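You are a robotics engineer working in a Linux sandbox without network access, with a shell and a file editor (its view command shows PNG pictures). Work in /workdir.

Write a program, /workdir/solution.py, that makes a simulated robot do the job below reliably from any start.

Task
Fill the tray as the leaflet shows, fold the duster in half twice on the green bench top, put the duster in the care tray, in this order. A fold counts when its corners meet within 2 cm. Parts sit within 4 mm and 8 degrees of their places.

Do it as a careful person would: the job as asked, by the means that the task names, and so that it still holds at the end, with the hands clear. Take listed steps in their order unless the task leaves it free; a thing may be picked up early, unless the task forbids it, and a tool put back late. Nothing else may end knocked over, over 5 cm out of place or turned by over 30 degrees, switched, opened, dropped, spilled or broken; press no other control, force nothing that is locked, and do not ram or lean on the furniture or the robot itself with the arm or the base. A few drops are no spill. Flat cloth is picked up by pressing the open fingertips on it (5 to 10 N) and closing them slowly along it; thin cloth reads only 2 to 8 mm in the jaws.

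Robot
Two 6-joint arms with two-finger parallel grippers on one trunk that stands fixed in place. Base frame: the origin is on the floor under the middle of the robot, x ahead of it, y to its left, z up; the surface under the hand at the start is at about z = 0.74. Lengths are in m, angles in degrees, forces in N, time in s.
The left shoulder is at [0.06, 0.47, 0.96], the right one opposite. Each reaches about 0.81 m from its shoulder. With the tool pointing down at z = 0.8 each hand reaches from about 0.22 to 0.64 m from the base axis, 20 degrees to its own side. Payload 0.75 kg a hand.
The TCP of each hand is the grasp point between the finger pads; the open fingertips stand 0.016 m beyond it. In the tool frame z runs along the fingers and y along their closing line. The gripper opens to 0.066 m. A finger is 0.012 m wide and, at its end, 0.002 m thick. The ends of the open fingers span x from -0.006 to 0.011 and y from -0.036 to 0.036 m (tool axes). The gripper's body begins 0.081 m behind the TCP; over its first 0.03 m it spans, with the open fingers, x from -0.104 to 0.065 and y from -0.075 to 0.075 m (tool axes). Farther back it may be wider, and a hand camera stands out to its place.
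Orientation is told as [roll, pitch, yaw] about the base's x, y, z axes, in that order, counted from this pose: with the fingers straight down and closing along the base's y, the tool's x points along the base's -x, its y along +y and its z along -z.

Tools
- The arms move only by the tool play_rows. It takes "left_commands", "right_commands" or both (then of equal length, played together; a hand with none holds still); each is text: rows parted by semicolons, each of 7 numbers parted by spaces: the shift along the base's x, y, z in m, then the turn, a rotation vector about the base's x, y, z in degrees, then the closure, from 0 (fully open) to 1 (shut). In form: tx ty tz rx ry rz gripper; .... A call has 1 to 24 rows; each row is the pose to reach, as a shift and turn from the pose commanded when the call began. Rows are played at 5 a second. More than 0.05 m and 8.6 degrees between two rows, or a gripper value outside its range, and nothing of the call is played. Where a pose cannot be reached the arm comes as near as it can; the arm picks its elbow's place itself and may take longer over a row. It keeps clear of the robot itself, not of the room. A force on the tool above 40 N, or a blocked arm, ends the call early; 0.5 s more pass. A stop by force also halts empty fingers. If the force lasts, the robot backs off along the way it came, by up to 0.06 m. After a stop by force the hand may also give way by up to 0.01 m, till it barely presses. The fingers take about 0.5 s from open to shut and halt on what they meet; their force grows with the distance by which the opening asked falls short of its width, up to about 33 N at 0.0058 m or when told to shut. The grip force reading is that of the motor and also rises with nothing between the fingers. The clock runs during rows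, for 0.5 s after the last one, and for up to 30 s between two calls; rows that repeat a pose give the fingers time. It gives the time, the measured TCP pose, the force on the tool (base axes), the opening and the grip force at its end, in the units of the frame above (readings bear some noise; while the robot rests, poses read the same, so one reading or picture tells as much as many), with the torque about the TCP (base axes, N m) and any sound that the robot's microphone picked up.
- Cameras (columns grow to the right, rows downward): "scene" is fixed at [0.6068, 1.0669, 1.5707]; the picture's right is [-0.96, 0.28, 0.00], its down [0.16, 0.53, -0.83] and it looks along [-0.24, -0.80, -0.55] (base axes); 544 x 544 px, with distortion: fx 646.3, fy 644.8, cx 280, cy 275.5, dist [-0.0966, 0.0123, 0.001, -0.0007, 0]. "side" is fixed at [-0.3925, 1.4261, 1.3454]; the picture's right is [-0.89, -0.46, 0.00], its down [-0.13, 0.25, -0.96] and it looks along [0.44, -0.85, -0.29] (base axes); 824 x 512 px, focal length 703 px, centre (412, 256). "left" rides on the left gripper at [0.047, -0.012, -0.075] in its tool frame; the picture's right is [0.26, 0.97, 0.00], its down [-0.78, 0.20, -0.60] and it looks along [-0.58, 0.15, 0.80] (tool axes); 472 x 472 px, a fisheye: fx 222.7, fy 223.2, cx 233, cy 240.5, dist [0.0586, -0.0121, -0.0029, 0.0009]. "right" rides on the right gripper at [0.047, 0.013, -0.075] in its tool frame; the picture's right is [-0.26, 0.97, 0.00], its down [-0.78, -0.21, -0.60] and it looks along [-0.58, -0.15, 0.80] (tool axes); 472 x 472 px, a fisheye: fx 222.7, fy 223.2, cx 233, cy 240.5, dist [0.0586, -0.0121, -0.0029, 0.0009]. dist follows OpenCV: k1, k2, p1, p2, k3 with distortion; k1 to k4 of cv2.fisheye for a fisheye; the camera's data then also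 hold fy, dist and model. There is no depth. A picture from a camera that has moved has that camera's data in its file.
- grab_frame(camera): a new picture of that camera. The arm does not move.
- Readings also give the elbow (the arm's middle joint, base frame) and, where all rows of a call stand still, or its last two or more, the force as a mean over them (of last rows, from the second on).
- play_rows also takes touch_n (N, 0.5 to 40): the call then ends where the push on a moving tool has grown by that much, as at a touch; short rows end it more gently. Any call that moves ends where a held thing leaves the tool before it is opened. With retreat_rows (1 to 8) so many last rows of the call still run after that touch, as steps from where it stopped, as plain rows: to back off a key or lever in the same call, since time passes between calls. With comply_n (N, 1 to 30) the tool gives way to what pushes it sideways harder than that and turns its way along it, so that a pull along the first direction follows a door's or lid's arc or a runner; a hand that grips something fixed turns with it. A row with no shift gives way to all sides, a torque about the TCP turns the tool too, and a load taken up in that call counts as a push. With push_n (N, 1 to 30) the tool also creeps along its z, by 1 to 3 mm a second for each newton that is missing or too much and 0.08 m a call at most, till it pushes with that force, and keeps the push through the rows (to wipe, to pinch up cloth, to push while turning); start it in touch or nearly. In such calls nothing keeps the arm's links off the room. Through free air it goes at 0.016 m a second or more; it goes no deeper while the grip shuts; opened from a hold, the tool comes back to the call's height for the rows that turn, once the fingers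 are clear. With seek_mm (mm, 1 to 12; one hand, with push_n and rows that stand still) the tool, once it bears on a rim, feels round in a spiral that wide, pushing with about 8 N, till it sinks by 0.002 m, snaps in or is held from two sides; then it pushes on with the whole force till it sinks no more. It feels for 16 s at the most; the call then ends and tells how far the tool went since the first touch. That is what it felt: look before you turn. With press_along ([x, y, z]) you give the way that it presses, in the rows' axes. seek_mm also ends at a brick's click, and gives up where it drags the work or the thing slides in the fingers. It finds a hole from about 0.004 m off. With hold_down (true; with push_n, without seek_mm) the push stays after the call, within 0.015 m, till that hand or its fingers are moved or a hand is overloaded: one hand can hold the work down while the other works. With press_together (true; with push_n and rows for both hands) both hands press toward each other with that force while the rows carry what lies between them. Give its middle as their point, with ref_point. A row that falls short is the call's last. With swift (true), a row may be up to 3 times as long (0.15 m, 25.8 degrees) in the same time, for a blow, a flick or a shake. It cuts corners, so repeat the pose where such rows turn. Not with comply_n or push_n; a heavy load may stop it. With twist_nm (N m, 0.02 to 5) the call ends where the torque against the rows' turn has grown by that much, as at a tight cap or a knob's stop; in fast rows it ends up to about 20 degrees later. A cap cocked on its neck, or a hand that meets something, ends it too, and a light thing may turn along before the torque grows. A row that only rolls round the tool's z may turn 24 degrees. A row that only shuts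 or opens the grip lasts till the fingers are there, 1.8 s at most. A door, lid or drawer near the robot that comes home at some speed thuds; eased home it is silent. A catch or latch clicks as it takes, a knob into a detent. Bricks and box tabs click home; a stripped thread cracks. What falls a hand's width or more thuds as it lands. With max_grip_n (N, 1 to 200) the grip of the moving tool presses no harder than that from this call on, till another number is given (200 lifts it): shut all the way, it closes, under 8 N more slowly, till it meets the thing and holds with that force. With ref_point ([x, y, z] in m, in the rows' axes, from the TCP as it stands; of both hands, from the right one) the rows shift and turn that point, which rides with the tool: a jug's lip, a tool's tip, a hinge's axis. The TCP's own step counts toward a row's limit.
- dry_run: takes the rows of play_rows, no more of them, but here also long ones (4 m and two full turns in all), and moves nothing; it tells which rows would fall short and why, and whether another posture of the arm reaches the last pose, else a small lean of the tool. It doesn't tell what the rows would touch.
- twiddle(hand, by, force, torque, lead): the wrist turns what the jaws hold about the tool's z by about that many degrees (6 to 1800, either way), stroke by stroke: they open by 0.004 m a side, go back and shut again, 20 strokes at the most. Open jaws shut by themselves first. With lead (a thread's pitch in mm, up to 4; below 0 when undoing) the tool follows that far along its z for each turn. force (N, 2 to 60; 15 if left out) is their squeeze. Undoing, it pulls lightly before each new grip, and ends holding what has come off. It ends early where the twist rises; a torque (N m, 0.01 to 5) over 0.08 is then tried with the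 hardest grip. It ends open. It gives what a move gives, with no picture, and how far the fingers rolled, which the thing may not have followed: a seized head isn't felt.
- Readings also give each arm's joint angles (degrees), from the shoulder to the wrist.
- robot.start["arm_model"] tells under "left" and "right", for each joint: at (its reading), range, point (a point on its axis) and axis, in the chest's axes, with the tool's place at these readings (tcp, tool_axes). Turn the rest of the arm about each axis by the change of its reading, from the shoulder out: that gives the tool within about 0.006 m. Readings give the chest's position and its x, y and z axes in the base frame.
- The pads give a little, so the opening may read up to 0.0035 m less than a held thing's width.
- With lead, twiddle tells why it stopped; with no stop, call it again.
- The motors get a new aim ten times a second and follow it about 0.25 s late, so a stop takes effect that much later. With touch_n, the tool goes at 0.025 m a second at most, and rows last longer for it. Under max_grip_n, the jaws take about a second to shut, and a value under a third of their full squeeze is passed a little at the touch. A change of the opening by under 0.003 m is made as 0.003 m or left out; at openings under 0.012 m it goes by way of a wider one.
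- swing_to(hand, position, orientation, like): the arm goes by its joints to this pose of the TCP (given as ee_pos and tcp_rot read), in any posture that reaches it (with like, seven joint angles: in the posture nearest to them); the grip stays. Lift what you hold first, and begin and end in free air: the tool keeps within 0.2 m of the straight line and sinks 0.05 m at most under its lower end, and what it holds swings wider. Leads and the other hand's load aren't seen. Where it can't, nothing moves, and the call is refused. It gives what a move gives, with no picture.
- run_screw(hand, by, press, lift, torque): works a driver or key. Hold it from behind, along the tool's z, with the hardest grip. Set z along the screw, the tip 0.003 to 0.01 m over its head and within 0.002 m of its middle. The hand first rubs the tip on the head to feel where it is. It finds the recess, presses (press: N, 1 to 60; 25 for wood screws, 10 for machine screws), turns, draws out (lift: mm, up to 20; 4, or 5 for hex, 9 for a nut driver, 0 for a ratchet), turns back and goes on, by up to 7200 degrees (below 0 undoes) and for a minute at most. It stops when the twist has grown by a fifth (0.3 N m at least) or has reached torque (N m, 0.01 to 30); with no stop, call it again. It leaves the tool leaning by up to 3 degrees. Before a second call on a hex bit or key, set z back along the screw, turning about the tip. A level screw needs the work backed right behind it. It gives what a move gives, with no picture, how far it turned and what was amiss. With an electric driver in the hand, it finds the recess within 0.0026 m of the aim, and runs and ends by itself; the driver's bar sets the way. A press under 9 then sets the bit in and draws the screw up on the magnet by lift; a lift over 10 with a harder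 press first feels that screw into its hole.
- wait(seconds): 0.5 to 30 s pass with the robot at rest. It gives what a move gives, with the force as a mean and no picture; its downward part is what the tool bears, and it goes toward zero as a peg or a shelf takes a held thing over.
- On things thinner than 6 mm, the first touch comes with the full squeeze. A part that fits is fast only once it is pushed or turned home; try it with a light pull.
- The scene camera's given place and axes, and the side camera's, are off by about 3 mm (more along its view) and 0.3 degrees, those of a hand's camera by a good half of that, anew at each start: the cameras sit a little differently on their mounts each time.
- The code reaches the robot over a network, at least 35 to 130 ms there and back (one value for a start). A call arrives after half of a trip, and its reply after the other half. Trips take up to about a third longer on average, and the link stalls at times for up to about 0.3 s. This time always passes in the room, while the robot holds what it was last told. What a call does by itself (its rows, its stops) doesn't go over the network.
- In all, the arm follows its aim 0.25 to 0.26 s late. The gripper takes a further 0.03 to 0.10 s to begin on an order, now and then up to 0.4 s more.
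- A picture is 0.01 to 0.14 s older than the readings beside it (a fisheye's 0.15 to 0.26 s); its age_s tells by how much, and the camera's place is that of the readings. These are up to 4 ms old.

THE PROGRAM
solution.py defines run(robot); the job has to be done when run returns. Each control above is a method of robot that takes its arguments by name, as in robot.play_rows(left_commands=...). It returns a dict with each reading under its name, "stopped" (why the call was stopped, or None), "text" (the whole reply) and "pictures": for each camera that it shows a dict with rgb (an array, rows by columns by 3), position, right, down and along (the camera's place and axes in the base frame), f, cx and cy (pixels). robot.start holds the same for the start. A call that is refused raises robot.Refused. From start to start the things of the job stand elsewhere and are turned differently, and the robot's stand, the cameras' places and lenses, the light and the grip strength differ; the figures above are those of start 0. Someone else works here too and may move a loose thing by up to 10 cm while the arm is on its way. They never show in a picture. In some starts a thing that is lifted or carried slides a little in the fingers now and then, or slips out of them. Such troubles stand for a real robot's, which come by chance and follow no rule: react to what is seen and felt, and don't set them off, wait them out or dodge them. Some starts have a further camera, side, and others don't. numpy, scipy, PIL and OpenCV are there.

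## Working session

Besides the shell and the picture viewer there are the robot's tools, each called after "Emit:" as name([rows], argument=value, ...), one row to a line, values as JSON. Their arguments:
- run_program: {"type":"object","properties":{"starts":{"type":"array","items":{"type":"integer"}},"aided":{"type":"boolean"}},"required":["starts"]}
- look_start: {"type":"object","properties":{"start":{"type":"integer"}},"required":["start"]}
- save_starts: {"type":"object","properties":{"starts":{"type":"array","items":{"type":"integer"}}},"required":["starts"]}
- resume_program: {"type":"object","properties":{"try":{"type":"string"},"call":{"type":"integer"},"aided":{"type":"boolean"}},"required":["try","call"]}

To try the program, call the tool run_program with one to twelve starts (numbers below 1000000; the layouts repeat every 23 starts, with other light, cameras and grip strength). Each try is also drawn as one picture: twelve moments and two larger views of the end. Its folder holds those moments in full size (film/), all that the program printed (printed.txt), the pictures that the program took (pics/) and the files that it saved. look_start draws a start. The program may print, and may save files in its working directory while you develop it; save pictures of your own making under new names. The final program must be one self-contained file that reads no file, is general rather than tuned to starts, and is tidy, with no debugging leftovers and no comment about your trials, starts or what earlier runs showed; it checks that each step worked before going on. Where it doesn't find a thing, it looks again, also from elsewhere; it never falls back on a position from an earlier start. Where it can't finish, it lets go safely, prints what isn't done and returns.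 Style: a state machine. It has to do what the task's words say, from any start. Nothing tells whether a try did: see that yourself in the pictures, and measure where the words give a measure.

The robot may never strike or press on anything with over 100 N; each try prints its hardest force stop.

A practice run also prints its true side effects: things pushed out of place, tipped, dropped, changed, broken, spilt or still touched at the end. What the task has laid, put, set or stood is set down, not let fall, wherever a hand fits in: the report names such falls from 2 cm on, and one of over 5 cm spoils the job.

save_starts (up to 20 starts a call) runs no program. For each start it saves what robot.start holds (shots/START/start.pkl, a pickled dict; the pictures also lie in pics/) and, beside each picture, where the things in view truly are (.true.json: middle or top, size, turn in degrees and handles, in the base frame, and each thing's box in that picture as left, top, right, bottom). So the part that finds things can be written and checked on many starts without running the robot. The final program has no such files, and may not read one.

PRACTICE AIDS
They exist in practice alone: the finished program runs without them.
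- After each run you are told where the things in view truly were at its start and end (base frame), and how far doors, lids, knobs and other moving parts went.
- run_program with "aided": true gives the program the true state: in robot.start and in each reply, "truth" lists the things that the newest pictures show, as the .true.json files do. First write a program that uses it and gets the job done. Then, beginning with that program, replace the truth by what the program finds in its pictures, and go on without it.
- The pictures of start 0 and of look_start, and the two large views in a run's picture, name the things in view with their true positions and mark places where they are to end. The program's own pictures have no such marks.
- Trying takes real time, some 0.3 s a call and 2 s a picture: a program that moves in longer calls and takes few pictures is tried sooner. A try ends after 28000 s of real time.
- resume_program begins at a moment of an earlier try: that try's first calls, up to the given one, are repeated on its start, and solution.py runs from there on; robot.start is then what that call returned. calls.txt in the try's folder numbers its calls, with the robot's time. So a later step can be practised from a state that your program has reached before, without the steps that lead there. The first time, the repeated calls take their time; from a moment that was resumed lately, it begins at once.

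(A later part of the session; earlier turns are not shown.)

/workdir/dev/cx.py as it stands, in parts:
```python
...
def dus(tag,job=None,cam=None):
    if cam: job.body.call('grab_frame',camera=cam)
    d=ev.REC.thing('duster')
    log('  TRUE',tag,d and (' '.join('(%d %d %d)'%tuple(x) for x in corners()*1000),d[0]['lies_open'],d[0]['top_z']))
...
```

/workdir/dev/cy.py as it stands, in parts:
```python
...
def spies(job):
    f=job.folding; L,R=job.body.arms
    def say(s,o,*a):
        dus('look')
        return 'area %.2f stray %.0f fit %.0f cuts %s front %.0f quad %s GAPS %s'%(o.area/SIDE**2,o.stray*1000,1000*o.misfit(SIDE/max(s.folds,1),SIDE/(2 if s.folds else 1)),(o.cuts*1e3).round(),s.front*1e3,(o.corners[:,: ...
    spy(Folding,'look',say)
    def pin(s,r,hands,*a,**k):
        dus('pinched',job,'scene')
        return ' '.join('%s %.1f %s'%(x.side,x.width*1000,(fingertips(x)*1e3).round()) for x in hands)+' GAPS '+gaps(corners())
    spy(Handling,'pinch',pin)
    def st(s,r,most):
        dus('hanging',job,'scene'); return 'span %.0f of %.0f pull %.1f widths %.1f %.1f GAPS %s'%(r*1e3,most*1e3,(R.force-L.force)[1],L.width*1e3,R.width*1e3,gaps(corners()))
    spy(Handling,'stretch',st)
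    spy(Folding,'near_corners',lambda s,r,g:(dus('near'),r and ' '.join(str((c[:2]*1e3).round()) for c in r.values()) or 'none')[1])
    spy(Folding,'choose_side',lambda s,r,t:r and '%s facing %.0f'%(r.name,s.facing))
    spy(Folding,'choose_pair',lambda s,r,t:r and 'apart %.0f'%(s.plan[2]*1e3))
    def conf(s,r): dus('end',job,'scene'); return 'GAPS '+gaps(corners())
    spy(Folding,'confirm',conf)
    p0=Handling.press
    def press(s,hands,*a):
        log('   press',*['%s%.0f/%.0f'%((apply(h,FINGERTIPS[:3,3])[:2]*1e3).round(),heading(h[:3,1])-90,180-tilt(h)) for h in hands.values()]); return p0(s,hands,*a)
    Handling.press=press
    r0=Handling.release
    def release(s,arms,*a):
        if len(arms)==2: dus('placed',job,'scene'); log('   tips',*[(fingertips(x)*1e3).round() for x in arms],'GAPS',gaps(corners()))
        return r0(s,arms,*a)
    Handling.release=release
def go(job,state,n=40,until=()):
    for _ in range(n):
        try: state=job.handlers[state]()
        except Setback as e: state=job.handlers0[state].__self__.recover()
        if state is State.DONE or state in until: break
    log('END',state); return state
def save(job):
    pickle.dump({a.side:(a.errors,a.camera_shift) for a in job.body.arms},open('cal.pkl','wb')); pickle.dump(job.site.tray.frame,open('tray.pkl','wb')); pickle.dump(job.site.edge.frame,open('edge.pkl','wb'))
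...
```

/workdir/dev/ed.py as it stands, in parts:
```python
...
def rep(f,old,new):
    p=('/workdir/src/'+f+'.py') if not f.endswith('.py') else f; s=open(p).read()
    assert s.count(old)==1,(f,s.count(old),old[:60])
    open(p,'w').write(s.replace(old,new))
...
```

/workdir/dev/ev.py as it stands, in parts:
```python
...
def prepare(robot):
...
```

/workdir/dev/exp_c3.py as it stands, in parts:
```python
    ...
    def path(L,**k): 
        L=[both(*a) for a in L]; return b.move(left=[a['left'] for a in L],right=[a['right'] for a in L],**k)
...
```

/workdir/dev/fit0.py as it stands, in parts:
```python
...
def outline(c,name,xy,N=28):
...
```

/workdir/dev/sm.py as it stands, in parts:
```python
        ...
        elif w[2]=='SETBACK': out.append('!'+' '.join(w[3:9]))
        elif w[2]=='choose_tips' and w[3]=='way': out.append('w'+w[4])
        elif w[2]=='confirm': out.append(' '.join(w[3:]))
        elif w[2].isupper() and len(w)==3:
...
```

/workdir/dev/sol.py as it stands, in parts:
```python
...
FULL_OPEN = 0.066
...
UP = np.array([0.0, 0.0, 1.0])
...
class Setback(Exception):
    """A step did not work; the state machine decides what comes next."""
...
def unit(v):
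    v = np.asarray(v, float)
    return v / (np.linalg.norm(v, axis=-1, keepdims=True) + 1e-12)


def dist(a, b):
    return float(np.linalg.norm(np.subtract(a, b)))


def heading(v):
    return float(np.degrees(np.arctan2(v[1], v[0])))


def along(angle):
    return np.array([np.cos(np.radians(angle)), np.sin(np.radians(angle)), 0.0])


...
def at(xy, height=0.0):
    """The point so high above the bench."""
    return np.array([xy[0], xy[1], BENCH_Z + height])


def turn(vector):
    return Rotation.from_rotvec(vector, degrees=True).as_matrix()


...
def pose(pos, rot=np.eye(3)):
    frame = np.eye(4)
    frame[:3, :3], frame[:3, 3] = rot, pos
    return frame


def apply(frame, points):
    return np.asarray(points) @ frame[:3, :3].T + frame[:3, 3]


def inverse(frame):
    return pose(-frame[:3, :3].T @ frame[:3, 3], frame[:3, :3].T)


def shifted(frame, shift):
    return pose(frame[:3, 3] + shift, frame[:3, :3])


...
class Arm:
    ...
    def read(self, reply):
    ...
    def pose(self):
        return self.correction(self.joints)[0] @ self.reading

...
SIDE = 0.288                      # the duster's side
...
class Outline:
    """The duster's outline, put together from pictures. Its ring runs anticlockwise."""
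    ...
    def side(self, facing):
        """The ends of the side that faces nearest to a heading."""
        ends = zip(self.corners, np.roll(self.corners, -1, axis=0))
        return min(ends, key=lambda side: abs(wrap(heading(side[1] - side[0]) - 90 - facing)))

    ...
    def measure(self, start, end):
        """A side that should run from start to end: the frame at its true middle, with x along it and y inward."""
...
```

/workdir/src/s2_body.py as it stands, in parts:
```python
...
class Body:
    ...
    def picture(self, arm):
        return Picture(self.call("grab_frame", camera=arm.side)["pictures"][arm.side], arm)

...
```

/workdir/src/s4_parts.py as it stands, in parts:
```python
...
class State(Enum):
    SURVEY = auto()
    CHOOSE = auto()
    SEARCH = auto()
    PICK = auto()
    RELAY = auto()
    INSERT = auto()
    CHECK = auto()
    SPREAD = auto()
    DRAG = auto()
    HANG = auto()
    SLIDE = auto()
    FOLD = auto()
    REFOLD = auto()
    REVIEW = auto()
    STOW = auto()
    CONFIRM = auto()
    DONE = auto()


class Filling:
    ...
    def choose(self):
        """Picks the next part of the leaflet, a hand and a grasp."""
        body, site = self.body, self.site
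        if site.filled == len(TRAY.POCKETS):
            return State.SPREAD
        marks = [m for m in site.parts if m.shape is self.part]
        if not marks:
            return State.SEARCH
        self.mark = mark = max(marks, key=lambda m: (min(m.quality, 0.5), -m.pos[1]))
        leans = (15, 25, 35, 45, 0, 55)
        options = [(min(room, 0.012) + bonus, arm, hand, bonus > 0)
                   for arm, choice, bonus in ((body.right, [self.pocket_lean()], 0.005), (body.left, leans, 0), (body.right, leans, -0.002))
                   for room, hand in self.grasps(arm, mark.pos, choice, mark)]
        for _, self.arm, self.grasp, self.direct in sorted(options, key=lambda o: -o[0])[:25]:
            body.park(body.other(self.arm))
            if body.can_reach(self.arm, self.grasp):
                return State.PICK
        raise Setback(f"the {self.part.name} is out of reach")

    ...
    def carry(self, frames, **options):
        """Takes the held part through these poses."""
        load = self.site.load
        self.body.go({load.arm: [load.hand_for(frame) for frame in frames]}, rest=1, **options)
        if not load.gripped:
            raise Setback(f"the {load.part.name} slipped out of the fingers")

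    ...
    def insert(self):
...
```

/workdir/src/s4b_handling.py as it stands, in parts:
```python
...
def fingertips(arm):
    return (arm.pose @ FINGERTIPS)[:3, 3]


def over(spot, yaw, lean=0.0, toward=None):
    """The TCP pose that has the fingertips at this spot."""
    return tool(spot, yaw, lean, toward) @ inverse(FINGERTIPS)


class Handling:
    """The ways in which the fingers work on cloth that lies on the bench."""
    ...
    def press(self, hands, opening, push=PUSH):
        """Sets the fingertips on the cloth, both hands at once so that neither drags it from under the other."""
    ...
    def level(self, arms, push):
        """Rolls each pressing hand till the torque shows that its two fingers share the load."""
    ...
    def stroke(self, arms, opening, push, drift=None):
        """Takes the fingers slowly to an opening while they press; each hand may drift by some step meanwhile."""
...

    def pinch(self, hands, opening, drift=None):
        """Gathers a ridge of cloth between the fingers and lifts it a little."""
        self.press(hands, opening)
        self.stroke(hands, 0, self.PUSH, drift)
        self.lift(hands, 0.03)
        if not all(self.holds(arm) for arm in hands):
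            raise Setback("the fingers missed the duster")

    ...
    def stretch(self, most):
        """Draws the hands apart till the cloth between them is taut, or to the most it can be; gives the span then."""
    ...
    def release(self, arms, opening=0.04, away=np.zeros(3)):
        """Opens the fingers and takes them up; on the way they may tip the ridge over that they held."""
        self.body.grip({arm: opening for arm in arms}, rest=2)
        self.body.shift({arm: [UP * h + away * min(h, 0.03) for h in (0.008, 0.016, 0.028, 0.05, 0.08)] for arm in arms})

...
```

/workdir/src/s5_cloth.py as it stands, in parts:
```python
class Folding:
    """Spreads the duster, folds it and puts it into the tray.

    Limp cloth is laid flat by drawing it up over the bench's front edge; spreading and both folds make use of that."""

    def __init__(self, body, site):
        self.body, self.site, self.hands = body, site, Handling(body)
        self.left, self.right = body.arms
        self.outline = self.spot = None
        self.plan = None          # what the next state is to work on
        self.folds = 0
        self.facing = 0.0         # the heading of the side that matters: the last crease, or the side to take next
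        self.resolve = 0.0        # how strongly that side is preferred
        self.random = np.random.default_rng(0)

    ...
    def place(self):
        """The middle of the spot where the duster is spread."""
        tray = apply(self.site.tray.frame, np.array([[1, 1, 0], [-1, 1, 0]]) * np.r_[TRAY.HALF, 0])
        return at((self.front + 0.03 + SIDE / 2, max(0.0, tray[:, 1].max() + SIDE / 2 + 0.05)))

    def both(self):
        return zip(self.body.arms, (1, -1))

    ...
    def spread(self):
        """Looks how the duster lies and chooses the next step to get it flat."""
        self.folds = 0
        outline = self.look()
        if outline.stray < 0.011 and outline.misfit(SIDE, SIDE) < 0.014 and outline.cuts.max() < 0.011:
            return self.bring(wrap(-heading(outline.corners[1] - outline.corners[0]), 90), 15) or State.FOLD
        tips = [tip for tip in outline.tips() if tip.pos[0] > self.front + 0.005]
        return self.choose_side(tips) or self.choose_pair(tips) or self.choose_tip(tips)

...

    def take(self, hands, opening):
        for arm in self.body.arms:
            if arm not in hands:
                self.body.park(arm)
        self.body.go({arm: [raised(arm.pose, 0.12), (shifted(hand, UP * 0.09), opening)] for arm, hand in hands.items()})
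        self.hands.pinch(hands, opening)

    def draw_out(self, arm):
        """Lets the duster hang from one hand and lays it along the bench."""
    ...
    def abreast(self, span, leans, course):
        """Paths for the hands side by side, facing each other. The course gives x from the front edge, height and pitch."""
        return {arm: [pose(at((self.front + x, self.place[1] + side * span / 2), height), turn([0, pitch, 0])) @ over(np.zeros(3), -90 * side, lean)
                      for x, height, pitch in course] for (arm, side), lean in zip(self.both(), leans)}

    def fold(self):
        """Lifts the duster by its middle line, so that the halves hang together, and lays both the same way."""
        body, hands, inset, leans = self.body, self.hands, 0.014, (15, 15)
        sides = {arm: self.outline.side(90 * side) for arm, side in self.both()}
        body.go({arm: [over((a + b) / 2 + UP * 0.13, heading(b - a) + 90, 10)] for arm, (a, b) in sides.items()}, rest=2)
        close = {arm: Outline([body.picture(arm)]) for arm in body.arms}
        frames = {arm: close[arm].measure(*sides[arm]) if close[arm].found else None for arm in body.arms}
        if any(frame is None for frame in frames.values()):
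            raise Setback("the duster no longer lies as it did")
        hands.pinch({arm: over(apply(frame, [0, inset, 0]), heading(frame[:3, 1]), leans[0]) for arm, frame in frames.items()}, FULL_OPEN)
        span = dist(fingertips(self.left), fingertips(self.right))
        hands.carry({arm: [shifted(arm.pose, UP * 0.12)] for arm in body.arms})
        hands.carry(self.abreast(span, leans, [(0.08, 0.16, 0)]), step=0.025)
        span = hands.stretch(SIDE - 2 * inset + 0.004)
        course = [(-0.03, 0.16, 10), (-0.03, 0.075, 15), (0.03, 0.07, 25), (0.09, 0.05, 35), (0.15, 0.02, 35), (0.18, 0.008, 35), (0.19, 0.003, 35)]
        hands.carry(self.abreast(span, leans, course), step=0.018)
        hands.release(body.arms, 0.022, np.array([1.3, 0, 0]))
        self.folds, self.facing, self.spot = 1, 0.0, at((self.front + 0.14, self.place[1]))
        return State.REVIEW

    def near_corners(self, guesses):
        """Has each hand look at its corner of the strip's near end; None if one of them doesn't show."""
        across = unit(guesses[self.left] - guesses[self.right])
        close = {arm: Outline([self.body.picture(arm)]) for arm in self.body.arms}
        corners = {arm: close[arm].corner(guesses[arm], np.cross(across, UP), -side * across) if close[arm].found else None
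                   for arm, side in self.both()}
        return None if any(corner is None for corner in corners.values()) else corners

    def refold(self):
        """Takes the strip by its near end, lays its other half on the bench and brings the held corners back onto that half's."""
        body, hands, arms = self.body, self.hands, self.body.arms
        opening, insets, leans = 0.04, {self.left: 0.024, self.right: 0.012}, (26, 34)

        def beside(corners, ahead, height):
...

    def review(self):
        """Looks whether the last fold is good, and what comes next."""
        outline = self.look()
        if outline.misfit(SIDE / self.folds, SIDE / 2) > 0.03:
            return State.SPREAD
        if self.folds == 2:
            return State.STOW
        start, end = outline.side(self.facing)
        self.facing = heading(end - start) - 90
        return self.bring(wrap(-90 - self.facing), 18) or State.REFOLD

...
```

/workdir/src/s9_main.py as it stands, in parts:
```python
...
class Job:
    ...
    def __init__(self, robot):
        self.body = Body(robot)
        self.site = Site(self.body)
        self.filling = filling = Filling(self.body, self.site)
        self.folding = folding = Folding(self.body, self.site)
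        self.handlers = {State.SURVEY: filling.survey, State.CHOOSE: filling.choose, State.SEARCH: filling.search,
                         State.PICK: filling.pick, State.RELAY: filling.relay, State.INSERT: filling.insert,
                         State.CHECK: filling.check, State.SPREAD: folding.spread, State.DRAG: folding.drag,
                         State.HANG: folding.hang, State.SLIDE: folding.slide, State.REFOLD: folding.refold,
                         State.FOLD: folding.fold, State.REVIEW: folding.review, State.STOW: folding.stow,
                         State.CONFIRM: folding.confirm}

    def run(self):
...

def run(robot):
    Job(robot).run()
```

View /workdir/dev/a.png

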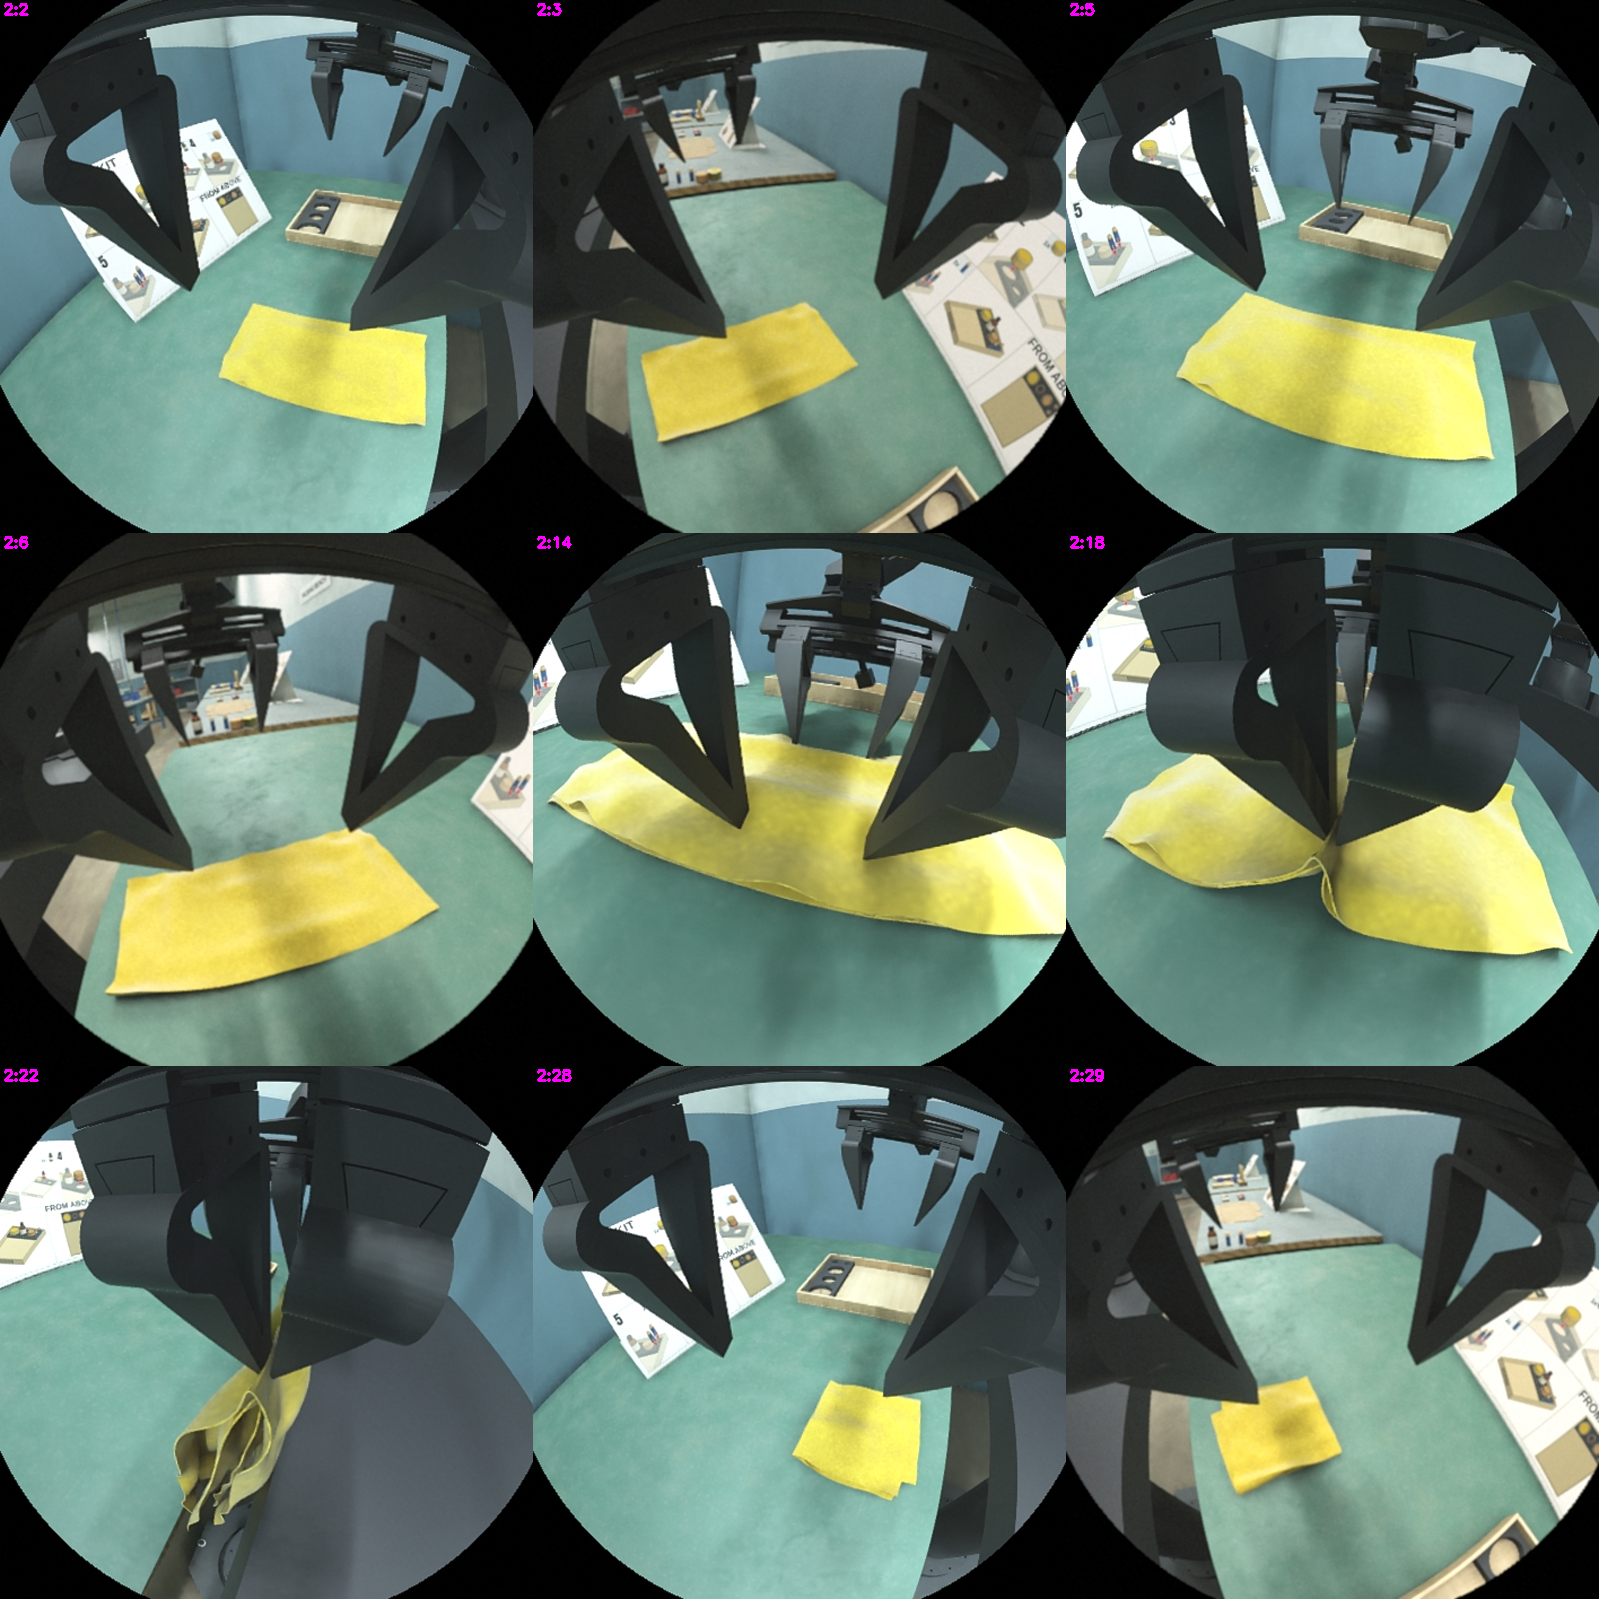

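```bash
cd /workdir && cp -r src /tmp/src_ctx9 && cat dev/ed.py && python3 - <<'E'
import sys; sys.path.insert(0,'dev')
s=open('src/s5_cloth.py').read()
a=s.index('    def fold(self):'); b=s.index('    def review(self):')
new='''    def fold(self):
        """Lifts the duster by its middle line, so that the halves hang together, and lays both the same way."""
        body, hands, arms = self.body, self.hands, self.body.arms
        insets, leans, opening = self.FOLDS[self.folds]
        sides = {arm: self.outline.side(90 * side) for arm, side in self.both()}
        body.go({arm: [over((a + b) / 2 + UP * 0.13 + np.cross(unit(b - a), UP) * 0.02 * self.folds, heading(b - a) + 90, 10)]
                 for arm, (a, b) in sides.items()}, rest=2)
        close = {arm: Outline([body.picture(arm)]) for arm in arms}
        frames = [close[arm].measure(*sides[arm]) if close[arm].found else None for arm in arms]
        if any(frame is None for frame in frames):
            raise Setback("the duster no longer lies as it did")
        hands.pinch({arm: over(apply(frame, [0, inset, 0]), heading(frame[:3, 1]), lean)
                     for arm, frame, inset, lean in zip(arms, frames, insets, leans)}, opening)
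        span = dist(fingertips(self.left), fingertips(self.right))
        hands.carry({arm: [shifted(arm.pose, UP * 0.12)] for arm in arms})
        hands.carry(self.abreast(span, leans, [(0.08, 0.16, 0)]), step=0.025)
        span = hands.stretch(SIDE / (1 + self.folds) - sum(insets) + 0.004 - 0.008 * self.folds)
        course = [(-0.03, 0.16, 10), (-0.03, 0.075, 15), (0.03, 0.07, 25), (0.09, 0.05, 35), (0.15, 0.02, 35), (0.18, 0.008, 35), (0.19, 0.003, 35)]
        hands.carry(self.abreast(span, leans, course), step=0.018)
        hands.release(arms, 0.022, np.array([1.3, 0, 0]))
        self.folds, self.facing, self.spot = self.folds + 1, 0.0, at((self.front + 0.14, self.place[1]))
        return State.REVIEW

    def peel(self):
        """Takes the top layer of a badly folded duster by its open corner and shakes the folds out."""
        corner = self.outline.side(self.facing + 90)[1]
        inward = heading(self.outline.middle - corner)
        self.folds, self.resolve = 0, 0.0
        self.take({self.left: self.level(self.left, corner + 0.034 * along(inward), inward)}, 0.036, 6)
        self.draw_out(self.left)
        return State.SPREAD

'''
s=s[:a]+new+s[b:]
s=s.replace("or State.REFOLD","or State.FOLD")
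s=s.replace("""            return State.SPREAD
        if self.folds == 2:""","""            return State.PEEL if self.folds == 2 else State.SPREAD
        if self.folds == 2:""")
s=s.replace("def take(self, hands, opening):","def take(self, hands, opening, push=Handling.PUSH):").replace("self.hands.pinch(hands, opening)\n","self.hands.pinch(hands, opening, push)\n")
s=s.replace('''make use of that."""
''','''make use of that."""

    FOLDS = [((0.014, 0.014), (15, 15), FULL_OPEN), ((0.03, 0.016), (22, 36), FULL_OPEN)]   # each hand's inset and lean; the opening
''')
open('src/s5_cloth.py','w').write(s)
s=open('src/s4b_handling.py').read()
s=s.replace("def pinch(self, hands, opening, drift=None):","def pinch(self, hands, opening, push=PUSH):").replace("""        self.press(hands, opening)
        self.stroke(hands, 0, self.PUSH, drift)""","""        self.press(hands, opening, push)
        self.stroke(hands, 0, push)""")
open('src/s4b_handling.py','w').write(s)
s=open('src/s4_parts.py').read().replace("REFOLD = auto()","PEEL = auto()"); open('src/s4_parts.py','w').write(s)
s=open('src/s9_main.py').read().replace("State.REFOLD: folding.refold","State.PEEL: folding.peel"); open('src/s9_main.py','w').write(s)
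s=open('dev/cy.py').read()
s=s.replace("""    spy(Folding,'near_corners',lambda s,r,g:(dus('near'),r and ' '.join(str((c[:2]*1e3).round()) for c in r.values()) or 'none')[1])\n""","")
s=s[:s.index('def run(robot):')]+'''def run(robot):
    job=prepare(robot); spies(job); state=go(job,State.SURVEY,50,[State.SPREAD]); save(job); log('FILLED',job.site.filled)
    if state is State.SPREAD:
        state=go(job,state,30,[State.STOW,State.PEEL])
        if state in (State.STOW,State.PEEL): go(job,State.PEEL,30,[State.PEEL])
'''
open('dev/cy.py','w').write(s)
s=open('dev/sm.py').read().replace("""        elif w[2]=='choose_tips' and w[3]=='way': out.append('w'+w[4])\n""","""        elif w[2]=='FILLED': out=['filled '+w[3]]\n        elif w[2]=='pinch' and prev in('FOLD','PEEL'): out.append('w'+'/'.join(w[i+1] for i in range(len(w)) if w[i] in('left','right')))\n""")
open('dev/sm.py','w').write(s)
E
dev/build.sh; dev/use.sh cy; cd dev && python3 -c "import cy" && cat build.sh
```

```text
"""rep(file, old, new): exact, unique replacement in src"""
def rep(f,old,new):
    p=('/workdir/src/'+f+'.py') if not f.endswith('.py') else f; s=open(p).read()
    assert s.count(old)==1,(f,s.count(old),old[:60])
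    open(p,'w').write(s.replace(old,new))
def between(f,a,b,new):
    p=('/workdir/src/'+f+'.py') if not f.endswith('.py') else f; s=open(p).read()
    assert s.count(a)==1,(f,s.count(a),a[:60]); i=s.index(a); j=s.index(b,i+1) if b else len(s)
    open(p,'w').write(s[:i]+new+s[j:])
#!/bin/sh
cd /workdir/src; cat $(LC_ALL=C ls s*.py) > /workdir/dev/sol.py
```

```bash
cd /workdir && grep -n "def aim" -A16 /tmp/src_ctx8/s5_cloth.py; grep -n "def go" -A32 src/s2_body.py
```

```text
196:    def aim(self):
197-        """Has each hand look closely at its side of the duster, and gives the poses for the pinch."""
198-        body, inset, lean = self.body, self.INSET[self.folds], self.LEAN[self.folds]
199-        sides = {arm: self.outline.side(90 * side) for arm, side in self.both()}
200-        body.go({arm: [over((a + b) / 2 + UP * 0.13, heading(b - a) + 90, lean - 5)] for arm, (a, b) in sides.items()}, rest=2)
201-        close = {arm: Outline([body.picture(arm)]) for arm in body.arms}
202-        frames = {arm: close[arm].measure(*sides[arm]) if close[arm].found else None for arm in body.arms}
203-        if any(frame is None for frame in frames.values()):
204-            return None
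205-        if self.folds:
206-            breadth = apply(inverse(frames[self.left]), frames[self.right][:3, 3])[1]
207-            frames[self.right] = frames[self.left] @ pose([0, breadth, 0], turn(UP * 180))
208-        return {arm: over(apply(frame, [0, inset, 0]), heading(frame[:3, 1]), lean) for arm, frame in frames.items()}
209-
210-    def fold(self):
211-        """Lifts the duster by its middle line and draws it up over the bench's edge, which lays both halves the same way."""
212-        arms, lean, hands = self.body.arms, self.LEAN[self.folds], self.aim()
23:    def good(self, share=0.55, found=20):
24-        return self.share >= share and self.found >= found
25-
26-
27-class Picture:
28-    """A fisheye picture of a hand camera. Its frame has x to the right, y down and z along the view."""
29-
30-    def __init__(self, shot, arm):
31-        self.rgb = shot["rgb"].astype(np.float32)
32-        self.focal = np.array([shot["f"], shot["fy"]])
33-        self.middle = np.array([shot["cx"], shot["cy"]])
34-        self.bend = np.array(shot["dist"], float)
35-        axes = Rotation.from_matrix(np.array([shot["right"], shot["down"], shot["along"]]).T).as_matrix()
36-        self.mount = shifted(inverse(arm.reading) @ pose(shot["position"], axes), arm.camera_shift)
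37-        self.arm, self.reading, self.joints, self.width = arm, arm.reading, arm.joints, arm.width
38-        self.place(arm.pose)
39-        self.tones = self.colour_tones()
40-        self.maps = {}
41-        self.open = np.zeros(self.rgb.shape[:2], np.uint8)
42-        cv2.circle(self.open, tuple(self.middle.astype(int)), int(1.15 * self.focal[0]), 1, -1)
43-        self.open[int(0.88 * len(self.open)):] = self.open[:3] = self.open[:, :3] = self.open[:, -3:] = 0
44-        self.whole = self.open.copy()
45-        fingers = Fingers(self.width)
46-        for points in fingers.both(fingers.WEDGE) + fingers.both(fingers.KNUCKLE):
47-            self.hide(apply(self.hand, points))
48-        self.clear = self.open.copy()
49-
50-    def colour_tones(self):
51-        logs = np.log(cv2.GaussianBlur(self.rgb, (0, 0), 0.8) + 8)
52-        tones = np.dstack([logs[..., 0] - logs[..., 1], logs[..., 2] - logs[..., 1], logs[..., 1]])
53-        few = tones[::4, ::4].reshape(-1, 3)
54-        green = few[(few[:, 0] < -0.1) & (few[:, 1] < 0.03) & (few[:, 1] > -0.35) & (few[:, 2] > 4.2)]
55-        if len(green) > 1500 or (self.arm.bench_tone is None and len(green)):
--
405:    def go(self, paths, **options):
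406-        """A move that has to come to its end."""
407-        stop = self.move(paths, **options)
408-        if stop:
409-            raise Setback(stop)
410-
411-    def shift(self, steps, **options):
412-        """Plays steps as they are, counted from the present command."""
413-        return self.play({arm: [(nudged(arm.reading, np.r_[step, 0, 0, 0][:6]), arm.aim_width) for step in rows]
414-                          for arm, rows in steps.items()}, **options)
415-
416-    def grip(self, widths, rest=1, **options):
417-        return self.play({arm: [(arm.reading, width)] * (1 + rest) for arm, width in widths.items()}, **options)
418-
419-    def travel(self, arm, target, width=FULL_OPEN, level=0.145):
420-        """Takes an empty hand up, across and down."""
421-        self.go({arm: [raised(arm.pose, level), (raised(target, level), width), target]}, rest=1)
422-
423-    def park(self, arm):
424-        """Takes a hand out of the other one's way."""
425-        side = np.sign(arm.shoulder[1])
426-        place = tool(at((0.33, 0.47 * side), 0.24))
427-        if dist(arm.pos, place[:3, 3]) > 0.05:
428-            self.travel(arm, place)
429-
430-    def other(self, arm):
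431-        return self.left if arm is self.right else self.right
432-
433-    def can_reach(self, arm, target):
434-        step = offset(arm.reading, arm.as_read(target, arm.joints)[0])
435-        row = " ".join(f"{x:.5f}" for x in np.r_[step, 1 - arm.aim_width / FULL_OPEN])
436-        return "every row is in reach" in self.call("dry_run", **{arm.side + "_commands": row})
437-
```

```bash
cd /workdir && python3 - <<'E'
import sys; sys.path.insert(0,'dev')
from ed import *
rep('s5_cloth','''        body.go({arm: [over((a + b) / 2 + UP * 0.13 + np.cross(unit(b - a), UP) * 0.02 * self.folds, heading(b - a) + 90, 10)]
                 for arm, (a, b) in sides.items()}, rest=2)
''','''        body.go({arm: [over((a + b) / 2 + UP * 0.13, heading(b - a) + 90, lean - 5)] for (arm, (a, b)), lean in zip(sides.items(), leans)}, rest=2)
''')
rep('s5_cloth','''            raise Setback("the duster no longer lies as it did")
''','''            raise Setback("the duster no longer lies as it did")
        if self.folds:
            frames[1] = frames[0] @ pose([0, apply(inverse(frames[0]), frames[1][:3, 3])[1], 0], turn(UP * 180))
''')
E
dev/build.sh
```

```text
(no output)
```

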